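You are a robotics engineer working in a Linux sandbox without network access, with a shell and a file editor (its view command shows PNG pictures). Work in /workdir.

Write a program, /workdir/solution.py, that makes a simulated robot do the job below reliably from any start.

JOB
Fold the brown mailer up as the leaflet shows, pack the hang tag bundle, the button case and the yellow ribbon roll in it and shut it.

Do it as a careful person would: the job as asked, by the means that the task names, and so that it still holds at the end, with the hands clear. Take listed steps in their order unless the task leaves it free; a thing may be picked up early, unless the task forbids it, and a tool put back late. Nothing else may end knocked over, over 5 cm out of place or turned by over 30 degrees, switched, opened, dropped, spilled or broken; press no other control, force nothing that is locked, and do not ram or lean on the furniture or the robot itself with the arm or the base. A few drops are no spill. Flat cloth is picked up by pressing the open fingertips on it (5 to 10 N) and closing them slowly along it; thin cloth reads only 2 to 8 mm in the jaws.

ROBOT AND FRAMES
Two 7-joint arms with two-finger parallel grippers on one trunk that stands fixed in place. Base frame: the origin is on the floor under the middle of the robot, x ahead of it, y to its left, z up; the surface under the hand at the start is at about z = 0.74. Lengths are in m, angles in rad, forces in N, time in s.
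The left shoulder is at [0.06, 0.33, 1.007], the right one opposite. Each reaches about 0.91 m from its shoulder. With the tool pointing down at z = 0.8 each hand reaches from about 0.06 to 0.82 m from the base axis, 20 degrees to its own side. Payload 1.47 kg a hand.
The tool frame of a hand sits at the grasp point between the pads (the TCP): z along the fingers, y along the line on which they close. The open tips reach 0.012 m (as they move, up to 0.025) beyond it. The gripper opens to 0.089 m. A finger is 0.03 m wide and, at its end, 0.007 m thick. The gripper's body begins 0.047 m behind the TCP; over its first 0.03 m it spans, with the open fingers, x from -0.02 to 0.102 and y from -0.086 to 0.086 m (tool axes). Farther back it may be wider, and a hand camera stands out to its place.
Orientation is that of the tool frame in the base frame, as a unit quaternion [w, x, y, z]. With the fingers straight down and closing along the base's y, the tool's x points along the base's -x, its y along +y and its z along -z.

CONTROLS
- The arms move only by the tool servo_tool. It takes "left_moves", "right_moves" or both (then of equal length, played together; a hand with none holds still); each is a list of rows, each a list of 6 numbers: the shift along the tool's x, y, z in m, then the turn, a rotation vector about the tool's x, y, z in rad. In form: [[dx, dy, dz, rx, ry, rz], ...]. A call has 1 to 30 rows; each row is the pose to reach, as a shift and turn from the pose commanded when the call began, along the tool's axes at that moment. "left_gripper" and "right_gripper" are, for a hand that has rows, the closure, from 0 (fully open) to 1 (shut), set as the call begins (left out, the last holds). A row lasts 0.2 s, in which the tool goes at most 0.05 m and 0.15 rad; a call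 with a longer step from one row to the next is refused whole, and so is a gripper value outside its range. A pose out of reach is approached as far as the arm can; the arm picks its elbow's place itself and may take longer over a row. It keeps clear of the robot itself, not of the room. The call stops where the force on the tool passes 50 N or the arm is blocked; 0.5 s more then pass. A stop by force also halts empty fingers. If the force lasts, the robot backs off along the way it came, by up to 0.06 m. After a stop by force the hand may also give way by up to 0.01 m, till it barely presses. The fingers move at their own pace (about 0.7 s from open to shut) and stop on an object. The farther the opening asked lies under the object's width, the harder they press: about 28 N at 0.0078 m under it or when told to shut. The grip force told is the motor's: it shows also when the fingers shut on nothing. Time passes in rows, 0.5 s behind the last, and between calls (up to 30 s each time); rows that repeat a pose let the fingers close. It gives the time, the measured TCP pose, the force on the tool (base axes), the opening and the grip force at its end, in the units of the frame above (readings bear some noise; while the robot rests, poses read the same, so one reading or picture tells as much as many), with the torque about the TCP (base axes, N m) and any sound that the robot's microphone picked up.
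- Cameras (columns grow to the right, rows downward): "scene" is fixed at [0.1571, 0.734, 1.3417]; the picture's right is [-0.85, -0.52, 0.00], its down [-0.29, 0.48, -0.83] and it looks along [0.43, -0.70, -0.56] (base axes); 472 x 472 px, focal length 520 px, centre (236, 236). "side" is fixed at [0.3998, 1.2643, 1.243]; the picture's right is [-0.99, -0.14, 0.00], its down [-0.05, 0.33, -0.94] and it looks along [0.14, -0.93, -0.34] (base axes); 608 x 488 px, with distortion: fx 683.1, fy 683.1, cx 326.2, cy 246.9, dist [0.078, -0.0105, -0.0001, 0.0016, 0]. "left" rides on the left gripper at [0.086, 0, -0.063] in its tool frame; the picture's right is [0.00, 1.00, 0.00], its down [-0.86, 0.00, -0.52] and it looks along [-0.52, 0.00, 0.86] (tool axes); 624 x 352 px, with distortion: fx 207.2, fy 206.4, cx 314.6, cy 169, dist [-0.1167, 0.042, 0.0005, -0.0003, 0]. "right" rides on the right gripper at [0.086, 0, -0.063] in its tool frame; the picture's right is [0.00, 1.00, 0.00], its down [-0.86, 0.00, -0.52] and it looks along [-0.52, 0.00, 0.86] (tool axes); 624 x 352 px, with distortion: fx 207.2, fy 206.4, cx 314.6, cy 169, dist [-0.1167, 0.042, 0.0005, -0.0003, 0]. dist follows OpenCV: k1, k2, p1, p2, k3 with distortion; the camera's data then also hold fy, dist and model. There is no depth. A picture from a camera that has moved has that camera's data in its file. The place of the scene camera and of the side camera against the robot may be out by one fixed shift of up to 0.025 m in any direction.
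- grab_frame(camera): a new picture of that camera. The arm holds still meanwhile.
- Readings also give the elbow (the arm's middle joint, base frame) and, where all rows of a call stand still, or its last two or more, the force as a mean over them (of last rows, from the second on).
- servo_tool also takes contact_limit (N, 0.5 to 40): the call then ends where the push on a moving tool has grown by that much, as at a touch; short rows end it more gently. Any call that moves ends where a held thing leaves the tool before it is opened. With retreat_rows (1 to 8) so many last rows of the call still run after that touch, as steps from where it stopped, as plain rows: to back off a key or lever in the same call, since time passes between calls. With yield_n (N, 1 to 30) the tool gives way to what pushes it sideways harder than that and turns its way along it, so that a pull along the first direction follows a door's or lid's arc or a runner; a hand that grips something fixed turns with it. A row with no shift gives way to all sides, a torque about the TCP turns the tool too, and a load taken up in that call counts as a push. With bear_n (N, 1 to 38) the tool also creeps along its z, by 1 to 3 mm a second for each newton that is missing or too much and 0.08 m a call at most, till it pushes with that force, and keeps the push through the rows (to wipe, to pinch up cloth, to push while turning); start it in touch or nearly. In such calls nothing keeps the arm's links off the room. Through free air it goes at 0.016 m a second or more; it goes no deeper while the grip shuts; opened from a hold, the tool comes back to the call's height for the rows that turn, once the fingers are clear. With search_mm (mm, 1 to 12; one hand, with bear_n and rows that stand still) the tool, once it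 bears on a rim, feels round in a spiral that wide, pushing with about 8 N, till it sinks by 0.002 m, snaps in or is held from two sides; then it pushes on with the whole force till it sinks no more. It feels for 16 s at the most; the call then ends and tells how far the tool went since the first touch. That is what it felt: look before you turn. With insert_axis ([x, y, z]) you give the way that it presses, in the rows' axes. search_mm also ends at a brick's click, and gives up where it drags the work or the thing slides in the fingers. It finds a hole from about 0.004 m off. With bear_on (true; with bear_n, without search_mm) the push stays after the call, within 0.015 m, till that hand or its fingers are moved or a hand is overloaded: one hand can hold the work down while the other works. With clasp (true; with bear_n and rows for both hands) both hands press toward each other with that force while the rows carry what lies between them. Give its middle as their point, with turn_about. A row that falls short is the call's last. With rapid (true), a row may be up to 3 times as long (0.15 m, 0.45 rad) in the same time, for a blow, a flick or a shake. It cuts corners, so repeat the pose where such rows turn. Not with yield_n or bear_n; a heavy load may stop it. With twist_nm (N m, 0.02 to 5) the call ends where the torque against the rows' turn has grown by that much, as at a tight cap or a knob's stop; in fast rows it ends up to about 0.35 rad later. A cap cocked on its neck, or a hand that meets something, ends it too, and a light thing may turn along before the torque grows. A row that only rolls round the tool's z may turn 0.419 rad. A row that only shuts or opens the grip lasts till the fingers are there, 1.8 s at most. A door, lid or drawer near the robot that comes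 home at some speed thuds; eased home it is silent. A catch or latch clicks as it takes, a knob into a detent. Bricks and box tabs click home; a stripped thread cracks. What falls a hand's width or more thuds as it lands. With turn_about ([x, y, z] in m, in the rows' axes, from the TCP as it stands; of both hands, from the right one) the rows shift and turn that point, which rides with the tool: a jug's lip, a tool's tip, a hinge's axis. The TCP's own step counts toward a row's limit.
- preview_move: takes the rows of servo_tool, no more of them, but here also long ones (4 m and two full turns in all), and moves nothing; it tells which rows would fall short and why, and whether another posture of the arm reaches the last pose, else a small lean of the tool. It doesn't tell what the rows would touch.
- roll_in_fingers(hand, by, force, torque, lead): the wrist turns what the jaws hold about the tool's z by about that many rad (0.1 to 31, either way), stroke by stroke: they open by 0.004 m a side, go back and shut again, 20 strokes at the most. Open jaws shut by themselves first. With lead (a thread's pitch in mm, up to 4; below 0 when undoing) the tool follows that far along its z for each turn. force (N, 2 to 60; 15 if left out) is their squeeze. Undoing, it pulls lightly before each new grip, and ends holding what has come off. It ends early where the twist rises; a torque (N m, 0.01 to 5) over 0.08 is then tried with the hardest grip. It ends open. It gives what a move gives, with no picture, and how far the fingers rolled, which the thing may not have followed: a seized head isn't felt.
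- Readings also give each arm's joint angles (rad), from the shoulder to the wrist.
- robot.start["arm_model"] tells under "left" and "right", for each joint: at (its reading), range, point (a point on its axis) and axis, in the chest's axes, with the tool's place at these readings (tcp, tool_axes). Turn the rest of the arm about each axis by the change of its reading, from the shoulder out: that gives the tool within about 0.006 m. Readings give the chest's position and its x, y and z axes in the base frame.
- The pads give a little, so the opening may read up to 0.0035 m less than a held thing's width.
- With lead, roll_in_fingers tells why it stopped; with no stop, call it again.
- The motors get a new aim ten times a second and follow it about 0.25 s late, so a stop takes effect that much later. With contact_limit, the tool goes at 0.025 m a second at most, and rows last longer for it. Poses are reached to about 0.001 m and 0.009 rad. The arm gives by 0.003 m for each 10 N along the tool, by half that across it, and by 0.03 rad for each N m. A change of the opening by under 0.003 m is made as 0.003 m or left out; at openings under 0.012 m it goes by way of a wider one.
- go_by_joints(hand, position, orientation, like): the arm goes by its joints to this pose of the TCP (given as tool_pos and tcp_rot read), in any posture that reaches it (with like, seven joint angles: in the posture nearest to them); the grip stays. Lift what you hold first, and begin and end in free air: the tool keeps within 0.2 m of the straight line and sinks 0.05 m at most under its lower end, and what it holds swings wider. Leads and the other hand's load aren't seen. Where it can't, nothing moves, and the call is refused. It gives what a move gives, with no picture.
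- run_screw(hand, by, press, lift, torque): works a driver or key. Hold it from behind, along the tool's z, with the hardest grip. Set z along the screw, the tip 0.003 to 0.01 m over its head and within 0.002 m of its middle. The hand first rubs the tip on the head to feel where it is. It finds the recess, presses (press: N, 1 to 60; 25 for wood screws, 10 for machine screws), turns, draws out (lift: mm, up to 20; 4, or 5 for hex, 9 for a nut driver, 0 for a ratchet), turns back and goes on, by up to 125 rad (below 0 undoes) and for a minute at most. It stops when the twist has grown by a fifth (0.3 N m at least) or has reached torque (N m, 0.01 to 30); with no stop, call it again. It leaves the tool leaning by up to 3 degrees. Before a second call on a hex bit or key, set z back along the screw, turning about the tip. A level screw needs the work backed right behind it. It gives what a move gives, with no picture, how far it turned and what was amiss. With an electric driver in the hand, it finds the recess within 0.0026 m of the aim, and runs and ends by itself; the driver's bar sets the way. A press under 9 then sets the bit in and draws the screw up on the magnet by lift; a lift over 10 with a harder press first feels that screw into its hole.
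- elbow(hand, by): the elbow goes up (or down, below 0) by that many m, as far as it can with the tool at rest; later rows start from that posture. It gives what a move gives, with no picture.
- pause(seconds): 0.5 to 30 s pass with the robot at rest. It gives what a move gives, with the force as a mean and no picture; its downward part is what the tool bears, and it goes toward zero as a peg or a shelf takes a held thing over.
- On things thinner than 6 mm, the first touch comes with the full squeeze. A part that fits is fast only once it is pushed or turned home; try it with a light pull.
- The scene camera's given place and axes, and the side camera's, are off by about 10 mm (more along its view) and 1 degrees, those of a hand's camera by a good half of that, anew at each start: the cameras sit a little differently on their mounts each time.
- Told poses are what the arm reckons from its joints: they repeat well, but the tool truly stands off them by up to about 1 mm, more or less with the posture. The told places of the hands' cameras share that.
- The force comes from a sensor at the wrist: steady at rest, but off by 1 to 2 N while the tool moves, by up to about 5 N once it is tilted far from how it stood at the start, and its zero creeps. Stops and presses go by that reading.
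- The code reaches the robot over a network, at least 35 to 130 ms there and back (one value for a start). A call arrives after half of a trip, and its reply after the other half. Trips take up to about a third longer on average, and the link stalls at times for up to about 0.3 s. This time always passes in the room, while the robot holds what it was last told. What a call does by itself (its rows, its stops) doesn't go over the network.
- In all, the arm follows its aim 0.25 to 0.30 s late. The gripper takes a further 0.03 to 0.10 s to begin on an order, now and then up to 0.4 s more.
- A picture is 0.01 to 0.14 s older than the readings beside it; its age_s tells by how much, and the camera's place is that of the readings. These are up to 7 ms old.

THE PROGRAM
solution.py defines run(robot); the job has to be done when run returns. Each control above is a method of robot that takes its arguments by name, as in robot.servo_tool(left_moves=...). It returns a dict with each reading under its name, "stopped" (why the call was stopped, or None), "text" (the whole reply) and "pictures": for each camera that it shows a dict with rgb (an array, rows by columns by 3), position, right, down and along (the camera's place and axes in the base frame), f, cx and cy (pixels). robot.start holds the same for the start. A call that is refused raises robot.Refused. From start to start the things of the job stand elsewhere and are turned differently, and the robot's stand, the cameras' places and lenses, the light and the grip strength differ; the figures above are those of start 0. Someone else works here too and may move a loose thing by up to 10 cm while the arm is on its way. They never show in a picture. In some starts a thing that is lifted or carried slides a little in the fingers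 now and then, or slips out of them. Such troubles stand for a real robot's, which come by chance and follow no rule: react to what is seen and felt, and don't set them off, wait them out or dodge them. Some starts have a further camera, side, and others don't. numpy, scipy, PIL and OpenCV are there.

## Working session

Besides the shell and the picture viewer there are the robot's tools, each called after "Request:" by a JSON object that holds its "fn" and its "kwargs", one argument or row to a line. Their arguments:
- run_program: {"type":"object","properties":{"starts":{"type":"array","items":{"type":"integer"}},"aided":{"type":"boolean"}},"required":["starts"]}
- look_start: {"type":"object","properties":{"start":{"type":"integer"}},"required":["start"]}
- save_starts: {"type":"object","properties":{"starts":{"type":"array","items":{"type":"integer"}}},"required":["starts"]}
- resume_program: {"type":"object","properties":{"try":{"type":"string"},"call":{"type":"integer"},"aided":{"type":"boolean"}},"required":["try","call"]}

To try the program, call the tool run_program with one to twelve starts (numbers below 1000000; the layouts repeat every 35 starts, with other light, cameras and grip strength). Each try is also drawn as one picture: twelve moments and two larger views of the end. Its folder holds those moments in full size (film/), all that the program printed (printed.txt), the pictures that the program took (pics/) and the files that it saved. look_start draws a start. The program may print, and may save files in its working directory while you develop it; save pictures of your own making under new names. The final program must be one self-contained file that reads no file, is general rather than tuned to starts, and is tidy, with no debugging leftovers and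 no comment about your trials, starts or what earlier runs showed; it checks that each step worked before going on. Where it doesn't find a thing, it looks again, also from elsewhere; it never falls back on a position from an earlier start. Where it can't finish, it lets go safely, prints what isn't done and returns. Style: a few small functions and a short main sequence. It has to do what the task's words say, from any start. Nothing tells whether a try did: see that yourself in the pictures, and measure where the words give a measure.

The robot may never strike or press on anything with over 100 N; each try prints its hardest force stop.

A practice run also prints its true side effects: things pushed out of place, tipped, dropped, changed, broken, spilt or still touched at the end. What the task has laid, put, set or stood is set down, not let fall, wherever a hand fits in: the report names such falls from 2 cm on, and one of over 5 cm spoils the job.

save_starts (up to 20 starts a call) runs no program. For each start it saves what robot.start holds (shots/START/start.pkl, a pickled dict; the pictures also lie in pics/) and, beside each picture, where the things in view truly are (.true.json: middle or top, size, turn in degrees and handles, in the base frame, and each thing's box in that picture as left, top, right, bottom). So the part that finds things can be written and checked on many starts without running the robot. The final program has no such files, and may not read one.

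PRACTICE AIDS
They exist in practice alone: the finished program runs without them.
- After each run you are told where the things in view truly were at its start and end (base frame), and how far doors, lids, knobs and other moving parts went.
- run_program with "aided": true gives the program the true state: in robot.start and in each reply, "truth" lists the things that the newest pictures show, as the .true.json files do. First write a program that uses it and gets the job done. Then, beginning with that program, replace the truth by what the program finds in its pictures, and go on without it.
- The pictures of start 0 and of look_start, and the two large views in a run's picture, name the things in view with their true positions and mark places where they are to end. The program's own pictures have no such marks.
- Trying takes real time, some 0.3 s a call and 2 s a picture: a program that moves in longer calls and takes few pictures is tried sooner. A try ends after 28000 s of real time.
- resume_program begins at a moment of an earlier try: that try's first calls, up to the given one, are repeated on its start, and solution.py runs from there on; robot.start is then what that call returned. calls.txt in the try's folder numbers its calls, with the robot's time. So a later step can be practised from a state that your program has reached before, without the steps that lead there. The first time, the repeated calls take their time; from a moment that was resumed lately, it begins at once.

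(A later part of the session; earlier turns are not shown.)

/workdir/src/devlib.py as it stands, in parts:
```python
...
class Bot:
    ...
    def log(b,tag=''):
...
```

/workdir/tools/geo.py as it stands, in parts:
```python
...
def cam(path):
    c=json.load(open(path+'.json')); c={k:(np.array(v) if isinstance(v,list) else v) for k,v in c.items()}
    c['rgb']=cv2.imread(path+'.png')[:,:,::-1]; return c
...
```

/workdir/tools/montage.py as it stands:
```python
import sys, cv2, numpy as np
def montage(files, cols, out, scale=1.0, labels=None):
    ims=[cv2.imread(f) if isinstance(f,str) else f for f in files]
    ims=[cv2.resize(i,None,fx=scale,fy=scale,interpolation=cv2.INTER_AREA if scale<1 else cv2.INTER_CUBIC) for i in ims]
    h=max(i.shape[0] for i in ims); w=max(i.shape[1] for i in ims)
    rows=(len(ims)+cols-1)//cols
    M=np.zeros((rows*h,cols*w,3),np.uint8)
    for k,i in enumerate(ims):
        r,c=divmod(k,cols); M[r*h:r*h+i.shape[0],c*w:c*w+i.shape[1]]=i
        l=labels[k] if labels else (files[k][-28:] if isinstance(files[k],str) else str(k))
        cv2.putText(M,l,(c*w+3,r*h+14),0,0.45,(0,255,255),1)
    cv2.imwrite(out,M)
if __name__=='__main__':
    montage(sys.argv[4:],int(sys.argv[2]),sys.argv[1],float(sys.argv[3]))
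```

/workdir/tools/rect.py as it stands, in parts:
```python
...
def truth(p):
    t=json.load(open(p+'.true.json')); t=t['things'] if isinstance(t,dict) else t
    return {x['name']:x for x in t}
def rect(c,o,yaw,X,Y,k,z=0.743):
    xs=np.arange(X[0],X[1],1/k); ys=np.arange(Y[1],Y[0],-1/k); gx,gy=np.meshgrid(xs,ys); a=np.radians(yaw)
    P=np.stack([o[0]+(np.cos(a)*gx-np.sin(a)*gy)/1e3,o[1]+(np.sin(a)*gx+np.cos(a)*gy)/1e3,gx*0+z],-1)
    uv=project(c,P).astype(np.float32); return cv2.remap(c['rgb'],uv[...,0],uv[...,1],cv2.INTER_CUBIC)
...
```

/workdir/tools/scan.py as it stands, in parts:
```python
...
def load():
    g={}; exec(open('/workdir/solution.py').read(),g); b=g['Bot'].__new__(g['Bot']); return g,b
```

View /workdir/view/a.png

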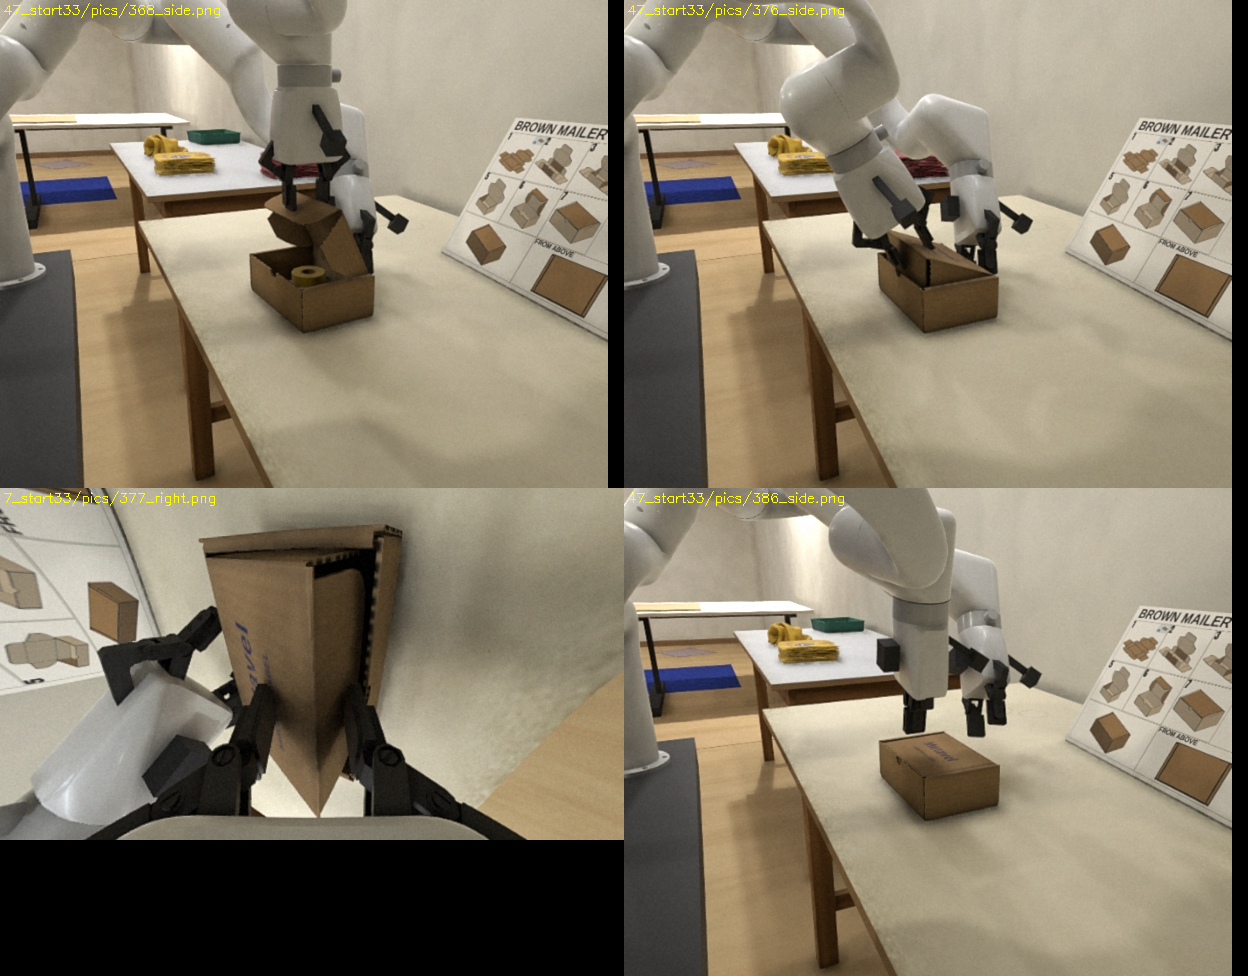

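```bash
cd /workdir && cat tools/maps.py tools/rect.py tools/geo.py; cat tools/kin.py tools/scan.py; ls view shots/0 shots/0/pics
```

```text
import sys; sys.path.insert(0,'tools')
from geo import *; from montage import montage
c=cam('shots/33/pics/000_side'); print(onplane(c,[(72,250),(84,487)],0.74),onplane(c,[(72,250),(84,487)],0.73))
ims=[]
S=0.004
xs=np.arange(1.05,0.05,-S); ys=np.arange(0.75,-0.7,-S)
P=np.stack(np.meshgrid(xs,ys,indexing='ij')+(np.full((len(xs),len(ys)),0.74),),-1)
for i in range(35):
    out=np.zeros(P.shape,np.float32); best=np.zeros(P.shape[:2])
    for n,wt in(('scene',0.5),('left',1),('right',1)):
        c=cam(f'shots/{i}/pics/000_{n}'); uv=project(c,P).astype(np.float32)
        im=cv2.remap(np.ascontiguousarray(c['rgb'][:,:,::-1]),uv[...,0],uv[...,1],cv2.INTER_LINEAR)
        d=P-c['position']; z=d@c['along']; w=wt/np.linalg.norm(d,axis=-1)*(im.max(-1)>70)*(z>0.4*np.linalg.norm(d,axis=-1))
        if n!='scene': w=w*(uv[...,1]<320)
        m=w>best; out[m]=im[m]; best[m]=w[m]
    out=out.astype(np.uint8)
    for x in(0.15,0.3,0.5,0.7): cv2.line(out,(0,int((1.05-x)/S)),(12,int((1.05-x)/S)),(0,0,255),1)
    cv2.line(out,(int(0.75/S),240),(int(0.75/S),250),(0,0,255),1)
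    ims.append(out)
montage(ims,5,'view/a.png')
import sys,json; sys.path.insert(0,'/workdir/tools')
from geo import *
def truth(p):
    t=json.load(open(p+'.true.json')); t=t['things'] if isinstance(t,dict) else t
    return {x['name']:x for x in t}
def rect(c,o,yaw,X,Y,k,z=0.743):
    xs=np.arange(X[0],X[1],1/k); ys=np.arange(Y[1],Y[0],-1/k); gx,gy=np.meshgrid(xs,ys); a=np.radians(yaw)
    P=np.stack([o[0]+(np.cos(a)*gx-np.sin(a)*gy)/1e3,o[1]+(np.sin(a)*gx+np.cos(a)*gy)/1e3,gx*0+z],-1)
    uv=project(c,P).astype(np.float32); return cv2.remap(c['rgb'],uv[...,0],uv[...,1],cv2.INTER_CUBIC)
if __name__=='__main__':
    out=[]
    for p in sys.argv[1:]:
        c=cam(p); m=truth(p)['brown mailer']; out.append(rect(c,m['centre'],m['yaw'],(-240,240),(-140,310),1.6))
    cv2.imwrite('/workdir/view/a.png',np.hstack(out)[:,:,::-1])
import json,numpy as np,cv2
def cam(path):
    c=json.load(open(path+'.json')); c={k:(np.array(v) if isinstance(v,list) else v) for k,v in c.items()}
    c['rgb']=cv2.imread(path+'.png')[:,:,::-1]; return c
def K(c): return np.array([[c['f'],0,c['cx']],[0,c.get('fy',c['f']),c['cy']],[0,0,1.]])
def ray(c,uv):
    uv=np.array(uv,float).reshape(-1,1,2)
    n=cv2.undistortPointsIter(uv,K(c),np.array(c.get('dist',np.zeros(5)),float),None,None,(3,50,1e-9)).reshape(-1,2)
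    return n[:,:1]*c['right']+n[:,1:]*c['down']+c['along']
def onplane(c,uv,z):
    d=ray(c,uv); return c['position']+d*((z-c['position'][2])/d[:,2:])
def project(c,P):
    P=np.asarray(P,float)-c['position']
    z=P@c['along']; x=P@c['right']/z; y=P@c['down']/z
    k=c.get('dist',np.zeros(5)); r=x*x+y*y; g=1+k[0]*r+k[1]*r*r+k[4]*r**3
    xd=x*g+2*k[2]*x*y+k[3]*(r+2*x*x); yd=y*g+k[2]*(r+2*y*y)+2*k[3]*x*y
    return np.stack([c['f']*xd+c['cx'],c.get('fy',c['f'])*yd+c['cy']],-1)
def tri(cs,uvs):
    A=np.zeros((3,3));b=np.zeros(3)
    for c,uv in zip(cs,uvs):
        d=ray(c,uv)[0]; d/=np.linalg.norm(d); M=np.eye(3)-np.outer(d,d); A+=M; b+=M@c['position']
    return np.linalg.solve(A,b)
import numpy as np,pickle
from scipy.spatial.transform import Rotation as Rot
def rodr(a,t):
    K=np.array([[0,-a[2],a[1]],[a[2],0,-a[0]],[-a[1],a[0],0]]); return np.eye(3)+np.sin(t)*K+(1-np.cos(t))*K@K
def rlog(R):
    v=np.array([R[2,1]-R[1,2],R[0,2]-R[2,0],R[1,0]-R[0,1]])/2; s=np.linalg.norm(v); a=np.arctan2(s,(np.trace(R)-1)/2)
    return v*a/s if s>1e-6 else (v if a<1 else Rot.from_matrix(R).as_rotvec())
class Arm:
    def __init__(a,m):
        a.q0=np.array(m['at']); a.P=np.array(m['point'])+(0,0,1.007); a.A=np.array(m['axis']); a.A/=np.linalg.norm(a.A,axis=1)[:,None]
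        a.p=np.array(m['tcp'])+(0,0,1.007); a.R=Rot.from_matrix(np.array(m['tool_axes']).T).as_matrix(); a.lim=np.array(m['range'])
    def fk(a,q):
        R=np.eye(3); t=np.zeros(3); P=[];A=[]
        for i in range(7):
            P.append(R@a.P[i]+t); A.append(R@a.A[i]); Q=rodr(a.A[i],q[i]-a.q0[i]); t=t+R@(a.P[i]-Q@a.P[i]); R=R@Q
        p=R@a.p+t; P=np.array(P); A=np.array(A)
        return p,R@a.R,np.vstack([np.cross(A,p-P).T,A.T]),P
    def ik(a,q,p,R,null=None,W=np.ones(7),it=12,lam=1e-4):
        q=q.copy()
        for i in range(it):
            x,Q,J,_=a.fk(q); e=np.r_[p-x,rlog(R@Q.T)]
            if np.abs(e).max()<2e-5 and i>0: break
            Ji=W[:,None]*J.T@np.linalg.inv(J*W@J.T+lam*np.eye(6)*(0.1)); d=Ji@e
            if null is not None and i==0: d+=(np.eye(7)-Ji@J)@null(q)
            q=np.clip(q+d*min(1,0.3/np.abs(d).max()),a.lim[:,0],a.lim[:,1])
        return q,np.abs(e).max()
def swivel(a,q,s):
    P=a.fk(q)[3]; S=P[0]; u=P[5]-S; u/=np.linalg.norm(u); up=np.array([0,0,1.])-u*u[2]; up/=np.linalg.norm(up)
    e=P[3]-S; return np.degrees(np.arctan2(s*e@np.cross(u,up),e@up))
def at_swivel(a,q,p,R,s,sw):
    q,_=a.ik(q,p,R,it=60)
    for i in range(60):
        d=sw-swivel(a,q,s)
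        if abs(d)<1: break
        nv=np.linalg.svd(a.fk(q)[2])[2][-1]; g=(swivel(a,q+0.01*nv,s)-swivel(a,q,s))/0.01
        q,_=a.ik(q+nv*np.clip(d/g,-0.2,0.2),p,R)
    return q
import sys; sys.path.insert(0,'/workdir/tools')
from kin import *
st=pickle.load(open('/workdir/shots/33/start.pkl','rb'))
ARM={1:Arm(st['arm_model']['right']),-1:Arm(st['arm_model']['left'])}
def dense(poses):
    out=[poses[0]]
    for (p,R),(q,Q) in zip(poses,poses[1:]):
        v=rlog(R.T@Q); n=int(max(np.linalg.norm(q-p)/40,np.linalg.norm(v)/0.15))+1
        out+=[(p+(q-p)*j/n,R@Rot.from_rotvec(v*j/n).as_matrix()) for j in range(1,n+1)]
    return out
def scan(name,s,poses,sws=(0,20,40,60,80)):
    a=ARM[s]; lim=a.lim.copy(); a.lim=lim.copy(); a.lim[[0,2,4,6]]=(-9,9); P=dense(poses); print(name)
    for sw in sws:
        q=at_swivel(a,np.array([1.6,-0.8,-1.2,2.2,-0.6,1.0,0.]),P[0][0]/1e3,P[0][1],s,sw); q[6]=(q[6]+np.pi)%(2*np.pi)-np.pi; Q=[];S=[];E=0
        for p,R in P: q,e=a.ik(q,p/1e3,R); Q.append(q); S.append(swivel(a,q,s)); E=max(E,e)
        Q=np.array(Q); print(f'  sw{sw}: {min(S):.0f}..{max(S):.0f}',' '.join(f'j{i+1}[{Q[:,i].min():.1f},{Q[:,i].max():.1f}]' for i in range(7)),'ERR' if E>2e-3 else '',f'step{np.abs(np.diff(Q,axis=0)).max():.2f}')
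    a.lim=lim
def load():
    g={}; exec(open('/workdir/solution.py').read(),g); b=g['Bot'].__new__(g['Bot']); return g,b
shots/0:
pics
start.pkl

shots/0/pics:
000_left.json
000_left.png
000_left.true.json
000_right.json
000_right.png
000_right.true.json
000_scene.json
000_scene.png
000_scene.true.json
000_side.json
000_side.png
000_side.true.json

view:
a.png
b.png
maps.png
```

View /workdir/view/maps.png

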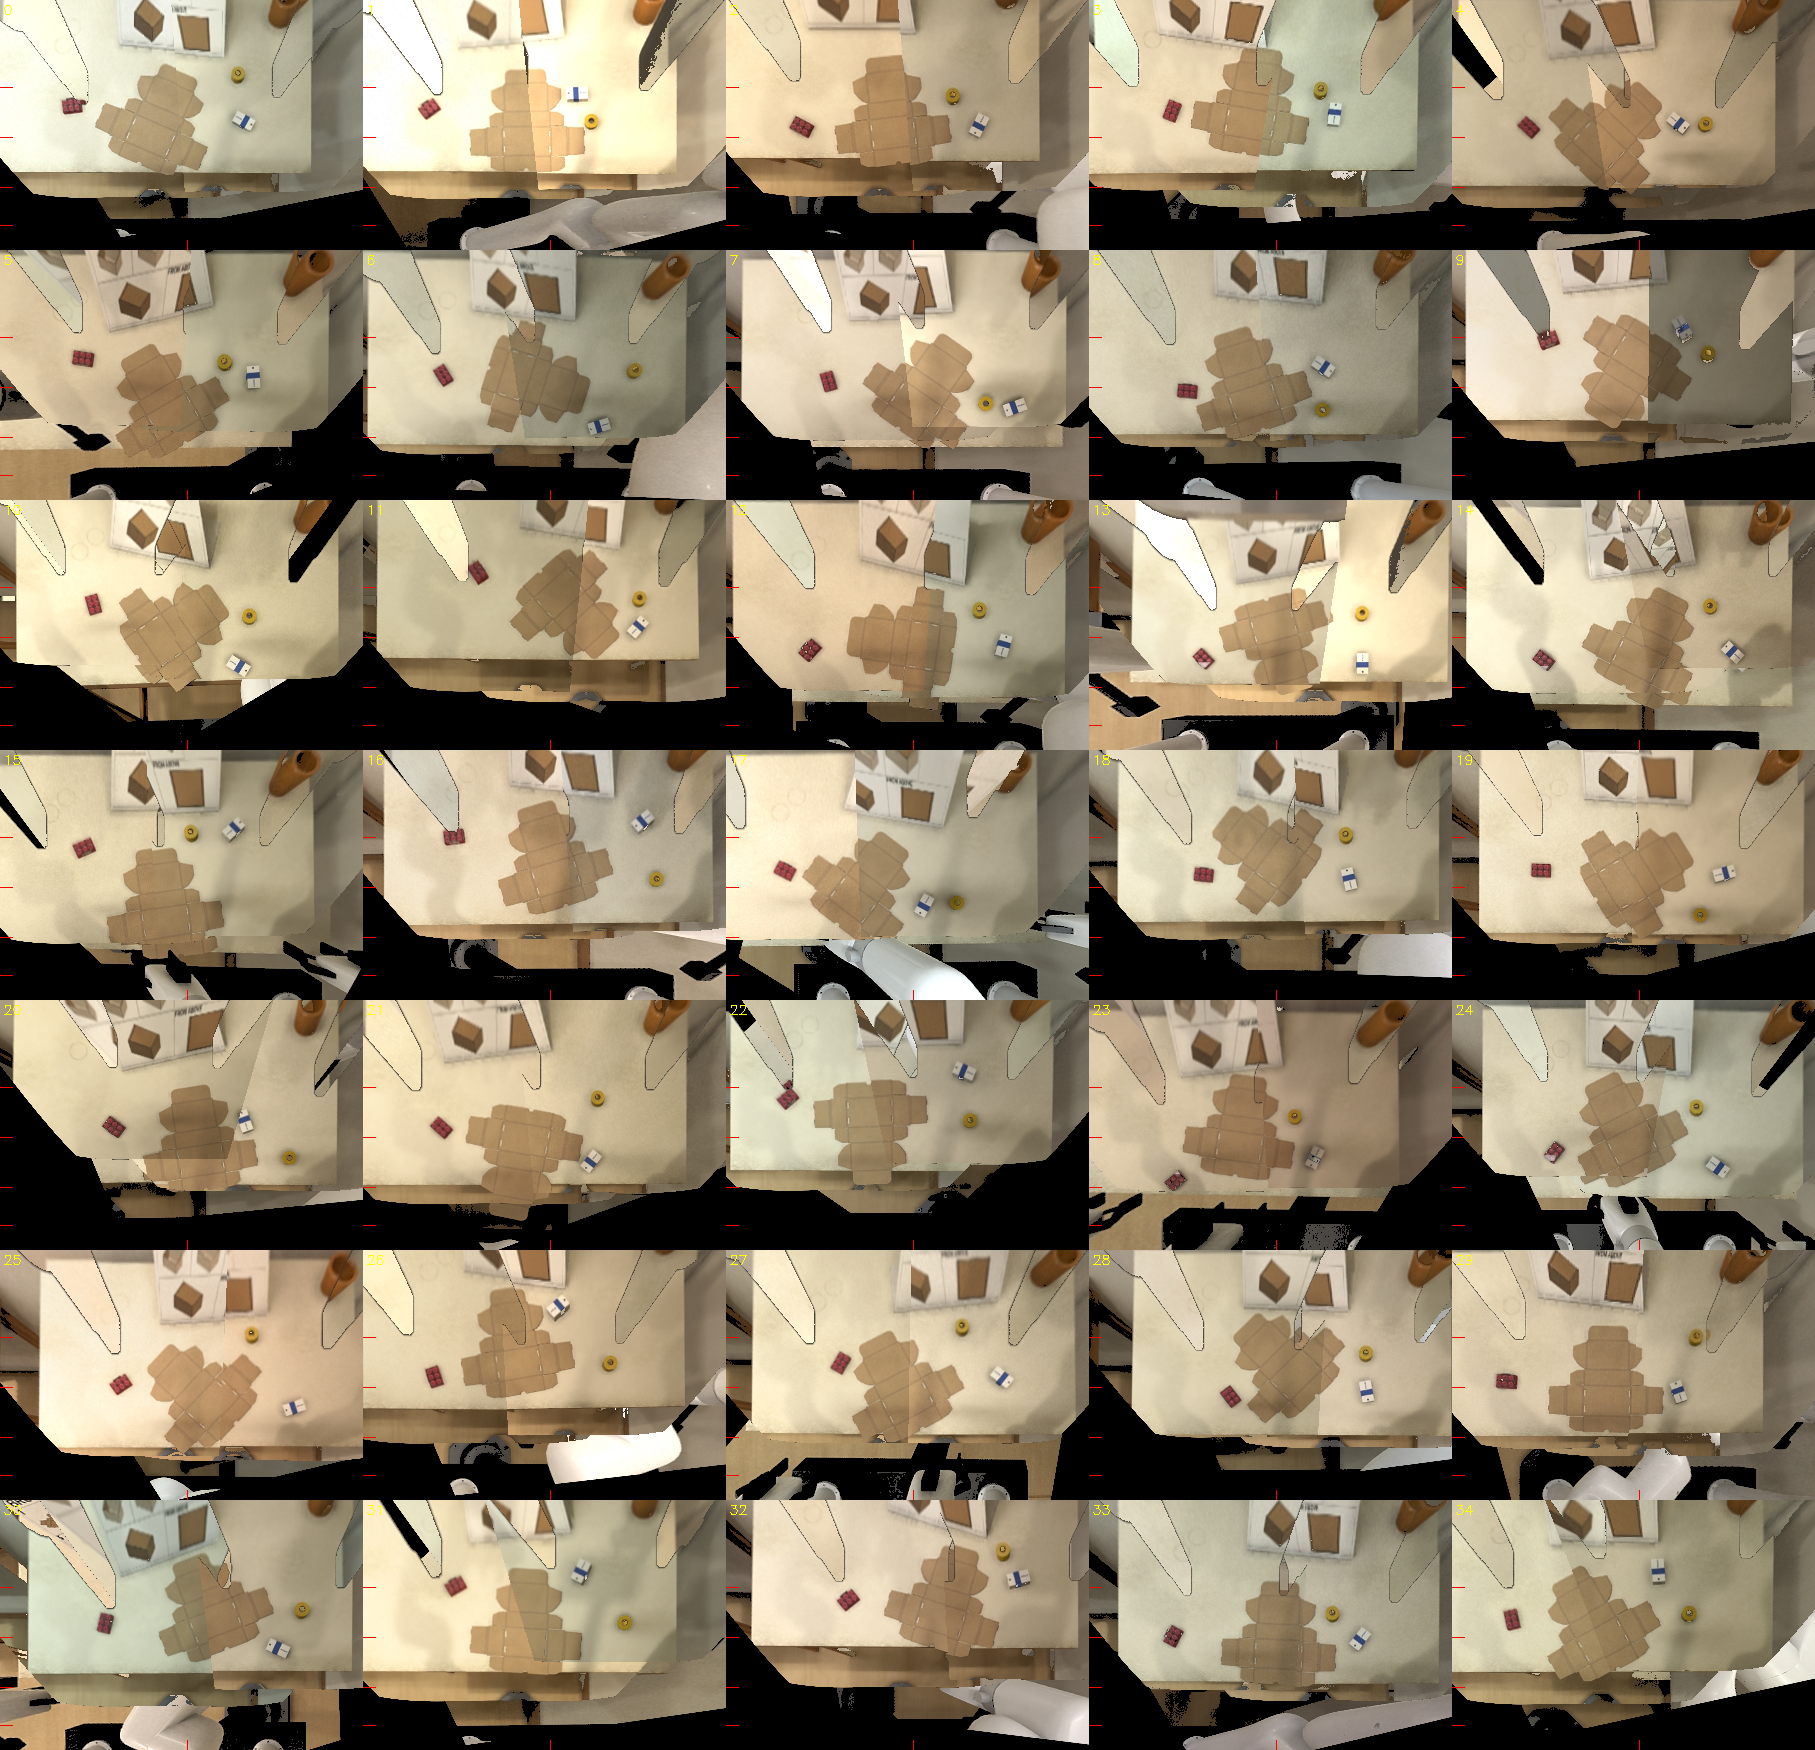

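```bash
cd /workdir && python3 - <<'EOF'
import sys,glob; sys.path.insert(0,'tools')
from rect import *
for i in range(35):
    T={}
    for p in glob.glob(f'shots/{i}/pics/*.true.json'): T.update(truth(p[:-10]))
    f=lambda n:(f"({T[n]['centre'][0]*1e3:.0f},{T[n]['centre'][1]*1e3:.0f},{T[n]['yaw']:.0f})" if n in T else '-')
    print(i,*[f(n) for n in('brown mailer','hang tag bundle','button case','yellow ribbon roll','mailer leaflet')],[n for n in T if not n.startswith('brown') and n not in('hang tag bundle','button case','yellow ribbon roll','mailer leaflet')])
print(T['mailer leaflet'])
EOF
```

```text
0 (510,151,-113) (571,-220,61) (631,470,97) (761,-196,-1) - []
1 (490,96,-88) (676,-100,-88) (618,485,126) (568,-155,45) - []
2 (513,78,-83) (548,-255,-27) (530,430,-118) (661,-155,-120) - []
3 (559,109,-100) (578,-218,174) (608,411,-22) (672,-165,-113) - []
4 (474,161,-133) (558,-152,52) (545,435,47) (555,-260,-37) - []
5 (388,55,-60) (538,-254,-176) (613,405,-99) (595,-146,-99) - []
6 (547,140,163) (343,-192,-73) (548,436,-148) (562,-330,95) - []
7 (428,-6,-125) (420,-389,-70) (520,343,16) (433,-280,171) - []
8 (445,94,-72) (573,-177,56) (484,356,85) (410,-174,-130) - []
9 (616,11,58) (725,-167,32) (680,364,-70) (631,-266,176) - []
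10 (486,106,-145) (392,-208,58) (629,381,16) (579,-248,-105) - []
11 (678,-28,133) (540,-347,138) (753,299,35) (656,-355,-6) - []
12 (466,-38,-8) (463,-349,164) (449,399,137) (599,-257,157) - []
13 (557,8,105) (388,-341,0) (419,298,-135) (591,-338,-92) - []
14 (408,8,-116) (439,-361,-133) (405,381,52) (617,-273,-139) - []
15 (369,89,-82) (730,-176,133) (657,405,-66) (718,-9,98) - []
16 (549,-23,-74) (757,-370,-51) (704,373,-82) (533,-420,37) - []
17 (447,245,-128) (425,-44,-29) (562,520,62) (433,-170,-86) - []
18 (601,-12,-37) (527,-290,-166) (551,292,84) (696,-279,89) - []
19 (513,72,-149) (550,-326,105) (567,393,-92) (391,-235,76) - []
20 (411,-49,-81) (566,-227,-160) (542,292,-127) (422,-402,-149) - []
21 (497,103,80) (405,-160,-38) (539,428,-132) (654,-184,25) - []
22 (602,180,92) (753,-192,-112) (654,511,-49) (566,-216,-159) - []
23 (467,153,-98) (425,-155,-25) (329,410,-50) (585,-76,-62) - []
24 (471,33,-63) (392,-304,55) (433,349,-38) (621,-221,151) - []
25 (439,-95,-43) (418,-414,-71) (519,268,125) (707,-244,105) - []
26 (595,131,-81) (807,-36,131) (539,463,-161) (586,-235,-123) - []
27 (443,21,-62) (536,-345,51) (598,290,-30) (735,-193,65) - []
28 (556,-72,-45) (487,-356,11) (468,190,-143) (638,-352,-34) - []
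29 (452,135,-91) (478,-151,-161) (525,523,87) (696,-221,-161) - []
30 (563,-113,-69) (450,-359,-114) (568,331,-13) (595,-448,97) - []
31 (481,101,-94) (752,-129,-26) (706,387,120) (556,-293,100) - []
32 (578,-109,-106) (726,-414,-76) (648,261,130) (830,-356,139) - []
33 (428,-4,-92) (490,-325,-37) (498,416,152) (590,-217,-40) - []
34 (488,146,-61) (746,-66,4) (572,506,13) (589,-179,-105) - []Traceback (most recent call last):
  File "<stdin>", line 8, in <module>
KeyError: 'mailer leaflet'
```

```bash
cd /workdir && python3 tools/montage.py view/a.png 3 1 shots/1/pics/000_left.png shots/1/pics/000_right.png shots/9/pics/000_right.png shots/23/pics/000_right.png shots/13/pics/000_right.png shots/3/pics/000_right.png shots/30/pics/000_left.png shots/5/pics/000_left.png shots/11/pics/000_right.png; cat shots/1/pics/000_left.json; python3 -c "
import json;t=json.load(open('shots/1/pics/000_right.true.json'));t=t['things'] if isinstance(t,dict) else t
for x in t:
    if not x['name'].startswith('brown mailer '): print(x)
import pickle;s=pickle.load(open('shots/1/start.pkl','rb'));print({k:(type(v).__name__) for k,v in s['pictures']['left'].items()}); print(s.keys())"
```

```text
{"position": [0.3274, 0.2075, 1.1154], "right": [0.0008, 1.0, 0.0012], "down": [0.8566, -0.0013, 0.5161], "along": [0.5161, 0.0007, -0.8566], "f": 207.2, "cx": 314.6, "cy": 169.0, "fy": 206.4, "dist": [-0.1167, 0.042, 0.0005, -0.0003, 0], "model": "radial", "age_s": 0.045}{'name': 'brown mailer', 'centre': [0.49, 0.096, 0.741], 'size': [0.186, 0.118, 0.003], 'yaw': -88.0, 'tilt': 0, 'foot_top_z': [0.74, 0.743], 'box': [373, 89, 486, 155]}
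{'name': 'hang tag bundle', 'centre': [0.676, -0.1, 0.748], 'size': [0.082, 0.047, 0.016], 'yaw': -88.0, 'tilt': 0, 'foot_top_z': [0.74, 0.756], 'box': [302, 192, 340, 213]}
{'name': 'button case', 'centre': [0.618, 0.485, 0.748], 'size': [0.076, 0.052, 0.016], 'yaw': 126.0, 'tilt': 0, 'foot_top_z': [0.74, 0.756], 'box': [552, 165, 611, 200]}
{'name': 'yellow ribbon roll', 'centre': [0.568, -0.155, 0.748], 'size': [0.054, 0.054, 0.017], 'yaw': 45.0, 'tilt': 0, 'foot_top_z': [0.74, 0.757], 'box': [280, 148, 308, 175]}
{'position': 'ndarray', 'right': 'ndarray', 'down': 'ndarray', 'along': 'ndarray', 'f': 'float', 'cx': 'float', 'cy': 'float', 'fy': 'float', 'dist': 'ndarray', 'model': 'str', 'age_s': 'float', 'rgb': 'ndarray'}
dict_keys(['stopped', 'text', 'clock', 'left_tool_pos', 'left_tcp_rot', 'left_wrist_force', 'left_moment', 'left_gripper_width', 'left_grasp_force', 'left_joint angles', 'left_elbow', 'right_tool_pos', 'right_tcp_rot', 'right_wrist_force', 'right_moment', 'right_gripper_width', 'right_grasp_force', 'right_joint angles', 'right_elbow', 'chest position', 'chest axes', 'pictures', 'arm_model'])
```

View /workdir/view/a.png

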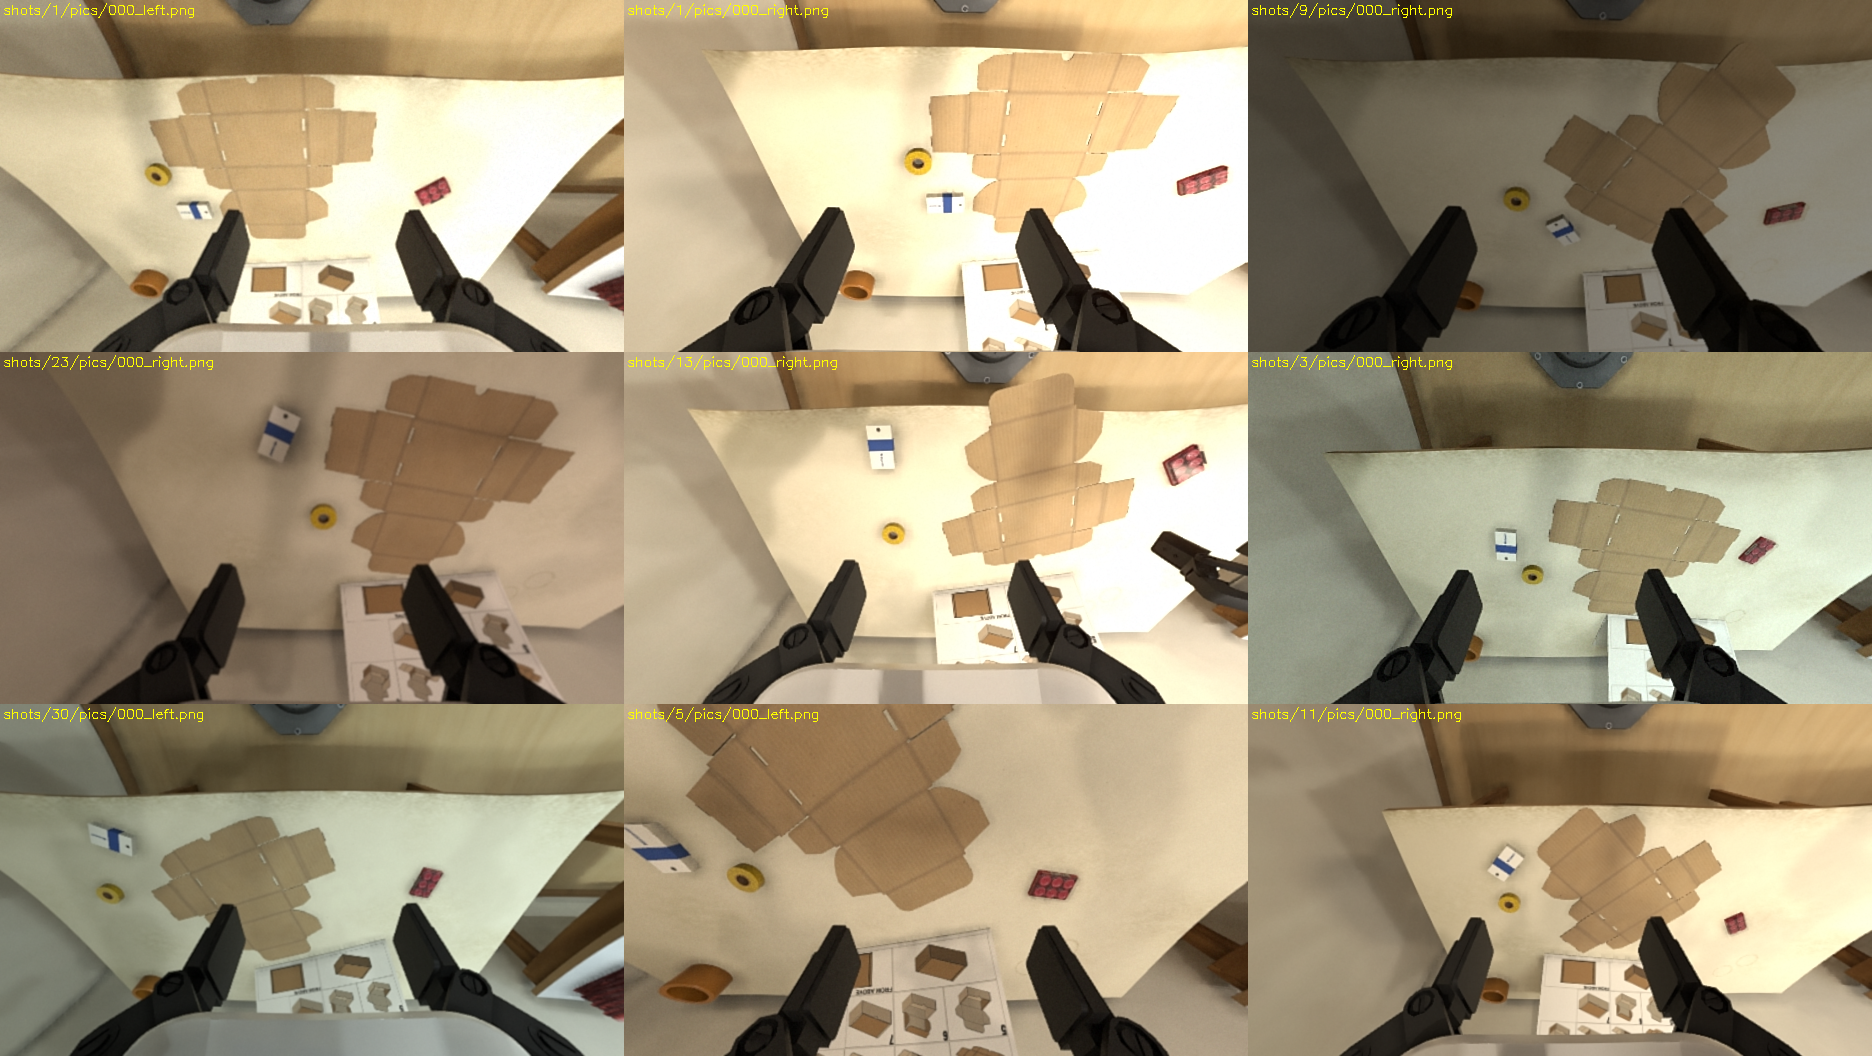

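```bash
cd /workdir && cat > /tmp/st.py <<'EOF'
import sys,glob; sys.path.insert(0,'tools')
from rect import *
half=[(0,-122),(90,-122),(118,-119),(142.5,-105),(142.5,-60),(222,-52),(222,52),(142.5,60),(142.5,105),(118,119),(90,122),(110,135),(130,160),(139,175),(139,210),(82,228),(77,280),(60,292),(0,292)]
poly=np.array(half+[(-x,y) for x,y in half[::-1]])
for i in range(35):
    T={}
    for p in glob.glob(f'shots/{i}/pics/*.true.json'): T.update(truth(p[:-10]))
    m=T['brown mailer']; line=f'{i:2d}'
    for n in('left','right'):
        c=cam(f'shots/{i}/pics/000_{n}'); im=rect(c,m['centre'],m['yaw'],(-300,300),(-200,370),0.5).astype(float)
        M=np.zeros(im.shape[:2],np.uint8); cv2.fillPoly(M,[np.int32((poly*(1,-1)+(300,370))/2)],1)
        gx,gy=np.meshgrid(np.arange(-300,300,2),np.arange(370,-200,-2)); a=np.radians(m['yaw']); X=m['centre'][0]*1e3+np.cos(a)*gx-np.sin(a)*gy
        ok=(im.max(-1)>45)
        ins=(cv2.erode(M,np.ones((11,11)))>0)&ok; out=(cv2.dilate(M,np.ones((13,13)))==0)&(cv2.dilate(M,np.ones((41,41)))>0)&ok&(X>max(430,m['centre'][0]*1e3-100))
        im=cv2.blur(im,(3,3))+1; f=np.log(im[...,0]/im[...,2])
        q=lambda v:np.round(np.percentile(v,[3,50,93]),2)
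        line+=f" | tab{q(f[out])} blk{q(f[ins])} rg {np.median(np.log(im[...,0]/im[...,1])[out]):.2f} {np.median(np.log(im[...,0]/im[...,1])[ins]):.2f} V{np.median(im[out][:,1]):.0f}"
    print(line)
EOF
python3 /tmp/st.py; python3 - <<'EOF'
import pickle,numpy as np
from scipy.spatial.transform import Rotation as R
A=[]
for i in range(35):
    s=pickle.load(open(f'/workdir/shots/{i}/start.pkl','rb'))
    for h in('left','right'):
        q=s[h+'_tcp_rot']; Q=R.from_quat([*q[1:],q[0]]).as_matrix(); c=s['pictures'][h]
        A.append([*(Q.T@(c['position']-s[h+'_tool_pos'])*1e3),*(Q.T@c['along']),c['f'],*(np.array(s[h+'_tool_pos'])*1e3*(1,1 if h=='left' else -1,1)),*Q[:,0],*s['chest position'],*c['rgb'].shape[:2]])
A=np.array(A); np.set_printoptions(suppress=True,precision=2,linewidth=200); print(A.min(0));print(A.max(0))
EOF
```

```text
 0 | tab[0.09 0.11 0.14] blk[0.32 0.41 0.43] rg 0.00 0.13 V232 | tab[0.11 0.14 0.15] blk[0.2  0.42 0.45] rg 0.01 0.13 V234
 1 | tab[0.06 0.16 0.3 ] blk[0.44 0.52 0.55] rg 0.00 0.18 V254 | tab[-0.    0.    0.42] blk[0.37 0.52 0.57] rg 0.00 0.18 V256
 2 | tab[0.32 0.34 0.39] blk[0.61 0.64 0.66] rg 0.12 0.25 V206 | tab[0.24 0.27 0.3 ] blk[0.53 0.57 0.59] rg 0.09 0.22 V189
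 3 | tab[0.21 0.28 0.31] blk[0.32 0.57 0.59] rg 0.09 0.22 V200 | tab[0.04 0.1  0.12] blk[0.33 0.39 0.41] rg -0.03 0.09 V216
 4 | tab[0.26 0.29 0.3 ] blk[0.54 0.59 0.62] rg 0.09 0.23 V174 | tab[0.3  0.32 0.33] blk[0.57 0.63 0.65] rg 0.12 0.25 V195
 5 | tab[0.3  0.31 0.36] blk[0.59 0.63 0.65] rg 0.11 0.25 V186 | tab[0.19 0.22 0.26] blk[0.49 0.54 0.56] rg 0.04 0.18 V191
 6 | tab[0.14 0.22 0.25] blk[0.43 0.51 0.54] rg 0.05 0.18 V190 | tab[0.14 0.16 0.18] blk[0.43 0.46 0.49] rg 0.02 0.15 V174
 7 | tab[0.21 0.24 0.28] blk[0.51 0.55 0.58] rg 0.09 0.23 V195 | tab[0.03 0.22 0.25] blk[0.48 0.52 0.55] rg 0.07 0.21 V236
 8 | tab[0.18 0.21 0.24] blk[0.46 0.5  0.54] rg 0.05 0.18 V187 | tab[0.13 0.16 0.18] blk[0.42 0.46 0.49] rg 0.03 0.16 V182
 9 | tab[0.17 0.21 0.26] blk[0.49 0.53 0.57] rg 0.08 0.21 V210 | tab[0.13 0.21 0.24] blk[0.49 0.54 0.58] rg 0.05 0.20 V122
10 | tab[0.23 0.27 0.29] blk[0.54 0.58 0.59] rg 0.07 0.20 V223 | tab[0.21 0.28 0.3 ] blk[0.55 0.58 0.6 ] rg 0.06 0.19 V213
11 | tab[0.26 0.29 0.31] blk[0.53 0.6  0.63] rg 0.07 0.21 V171 | tab[0.21 0.29 0.38] blk[0.39 0.59 0.61] rg 0.09 0.22 V198
12 | tab[0.31 0.33 0.35] blk[0.6  0.64 0.67] rg 0.12 0.26 V199 | tab[0.14 0.16 0.18] blk[0.43 0.47 0.5 ] rg 0.02 0.16 V207
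13 | tab[0.19 0.23 0.25] blk[0.27 0.53 0.56] rg 0.06 0.19 V210 | tab[0.   0.13 0.18] blk[0.34 0.55 0.59] rg 0.00 0.21 V256
14 | tab[0.19 0.21 0.23] blk[0.48 0.52 0.55] rg 0.05 0.19 V219 | tab[0.24 0.27 0.3 ] blk[0.51 0.59 0.62] rg 0.09 0.22 V188
15 | tab[0.26 0.28 0.33] blk[0.54 0.59 0.62] rg 0.08 0.21 V199 | tab[0.21 0.23 0.26] blk[0.47 0.54 0.57] rg 0.05 0.19 V207
16 | tab[0.21 0.27 0.3 ] blk[0.53 0.56 0.59] rg 0.09 0.22 V198 | tab[0.1  0.16 0.18] blk[0.39 0.45 0.48] rg 0.04 0.17 V192
17 | tab[0.22 0.25 0.32] blk[0.5  0.54 0.57] rg 0.08 0.20 V225 | tab[0.15 0.17 0.19] blk[0.43 0.47 0.49] rg 0.04 0.16 V203
18 | tab[0.12 0.18 0.22] blk[0.4  0.48 0.5 ] rg 0.04 0.17 V195 | tab[0.14 0.2  0.22] blk[0.46 0.5  0.52] rg 0.06 0.18 V196
19 | tab[0.21 0.24 0.27] blk[0.49 0.54 0.57] rg 0.07 0.20 V204 | tab[0.25 0.3  0.31] blk[0.55 0.59 0.62] rg 0.10 0.23 V192
20 | tab[0.28 0.29 0.32] blk[0.58 0.63 0.64] rg 0.09 0.24 V169 | tab[0.19 0.26 0.28] blk[0.52 0.57 0.6 ] rg 0.08 0.22 V204
21 | tab[0.27 0.29 0.31] blk[0.56 0.6  0.63] rg 0.09 0.23 V212 | tab[0.27 0.29 0.3 ] blk[0.55 0.6  0.63] rg 0.08 0.22 V220
22 | tab[0.14 0.15 0.16] blk[0.4  0.44 0.47] rg 0.01 0.14 V214 | tab[0.21 0.22 0.23] blk[0.47 0.51 0.53] rg 0.06 0.19 V184
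23 | tab[0.19 0.27 0.32] blk[0.46 0.58 0.61] rg 0.09 0.24 V174 | tab[0.26 0.33 0.37] blk[0.58 0.64 0.67] rg 0.14 0.28 V156
24 | tab[0.14 0.22 0.24] blk[0.47 0.52 0.54] rg 0.06 0.19 V178 | tab[0.1  0.12 0.14] blk[0.37 0.41 0.44] rg 0.01 0.13 V199
25 | tab[0.19 0.25 0.3 ] blk[0.48 0.58 0.61] rg 0.09 0.24 V221 | tab[0.24 0.3  0.34] blk[0.51 0.63 0.67] rg 0.12 0.27 V219
26 | tab[0.28 0.3  0.35] blk[0.54 0.6  0.62] rg 0.10 0.23 V189 | tab[0.22 0.32 0.33] blk[0.41 0.61 0.63] rg 0.11 0.24 V205
27 | tab[0.23 0.25 0.29] blk[0.51 0.55 0.59] rg 0.07 0.20 V200 | tab[0.14 0.23 0.3 ] blk[0.49 0.52 0.56] rg 0.07 0.20 V220
28 | tab[0.16 0.23 0.26] blk[0.45 0.53 0.56] rg 0.06 0.19 V179 | tab[0.14 0.22 0.23] blk[0.42 0.5  0.53] rg 0.07 0.20 V203
29 | tab[0.23 0.25 0.27] blk[0.52 0.55 0.58] rg 0.08 0.22 V186 | tab[0.23 0.24 0.26] blk[0.43 0.55 0.58] rg 0.07 0.21 V193
30 | tab[0.04 0.11 0.15] blk[0.13 0.4  0.43] rg -0.02 0.10 V169 | tab[0.21 0.24 0.26] blk[0.5  0.54 0.56] rg 0.07 0.20 V180
31 | tab[0.23 0.29 0.32] blk[0.55 0.59 0.61] rg 0.08 0.21 V222 | tab[0.16 0.21 0.22] blk[0.47 0.5  0.52] rg 0.03 0.16 V203
32 | tab[0.2  0.22 0.25] blk[0.26 0.52 0.54] rg 0.08 0.21 V203 | tab[0.25 0.27 0.29] blk[0.52 0.57 0.59] rg 0.10 0.23 V190
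33 | tab[0.15 0.16 0.19] blk[0.42 0.47 0.5 ] rg 0.02 0.16 V181 | tab[0.14 0.16 0.17] blk[0.38 0.46 0.49] rg 0.03 0.17 V188
34 | tab[0.18 0.21 0.23] blk[0.46 0.5  0.53] rg 0.03 0.16 V201 | tab[0.21 0.23 0.25] blk[0.5  0.53 0.55] rg 0.05 0.17 V184
[ 82.97  -1.5  -63.98  -0.52  -0.     0.85 207.2  370.3   -4.3  977.    -1.    -0.    -0.    -0.    -0.     1.01 352.   624.  ]
[  87.3     1.3   -58.63   -0.52    0.      0.86  207.2   556.6   459.8  1083.4    -1.      0.      0.      0.      0.      1.01  352.    624.  ]
```

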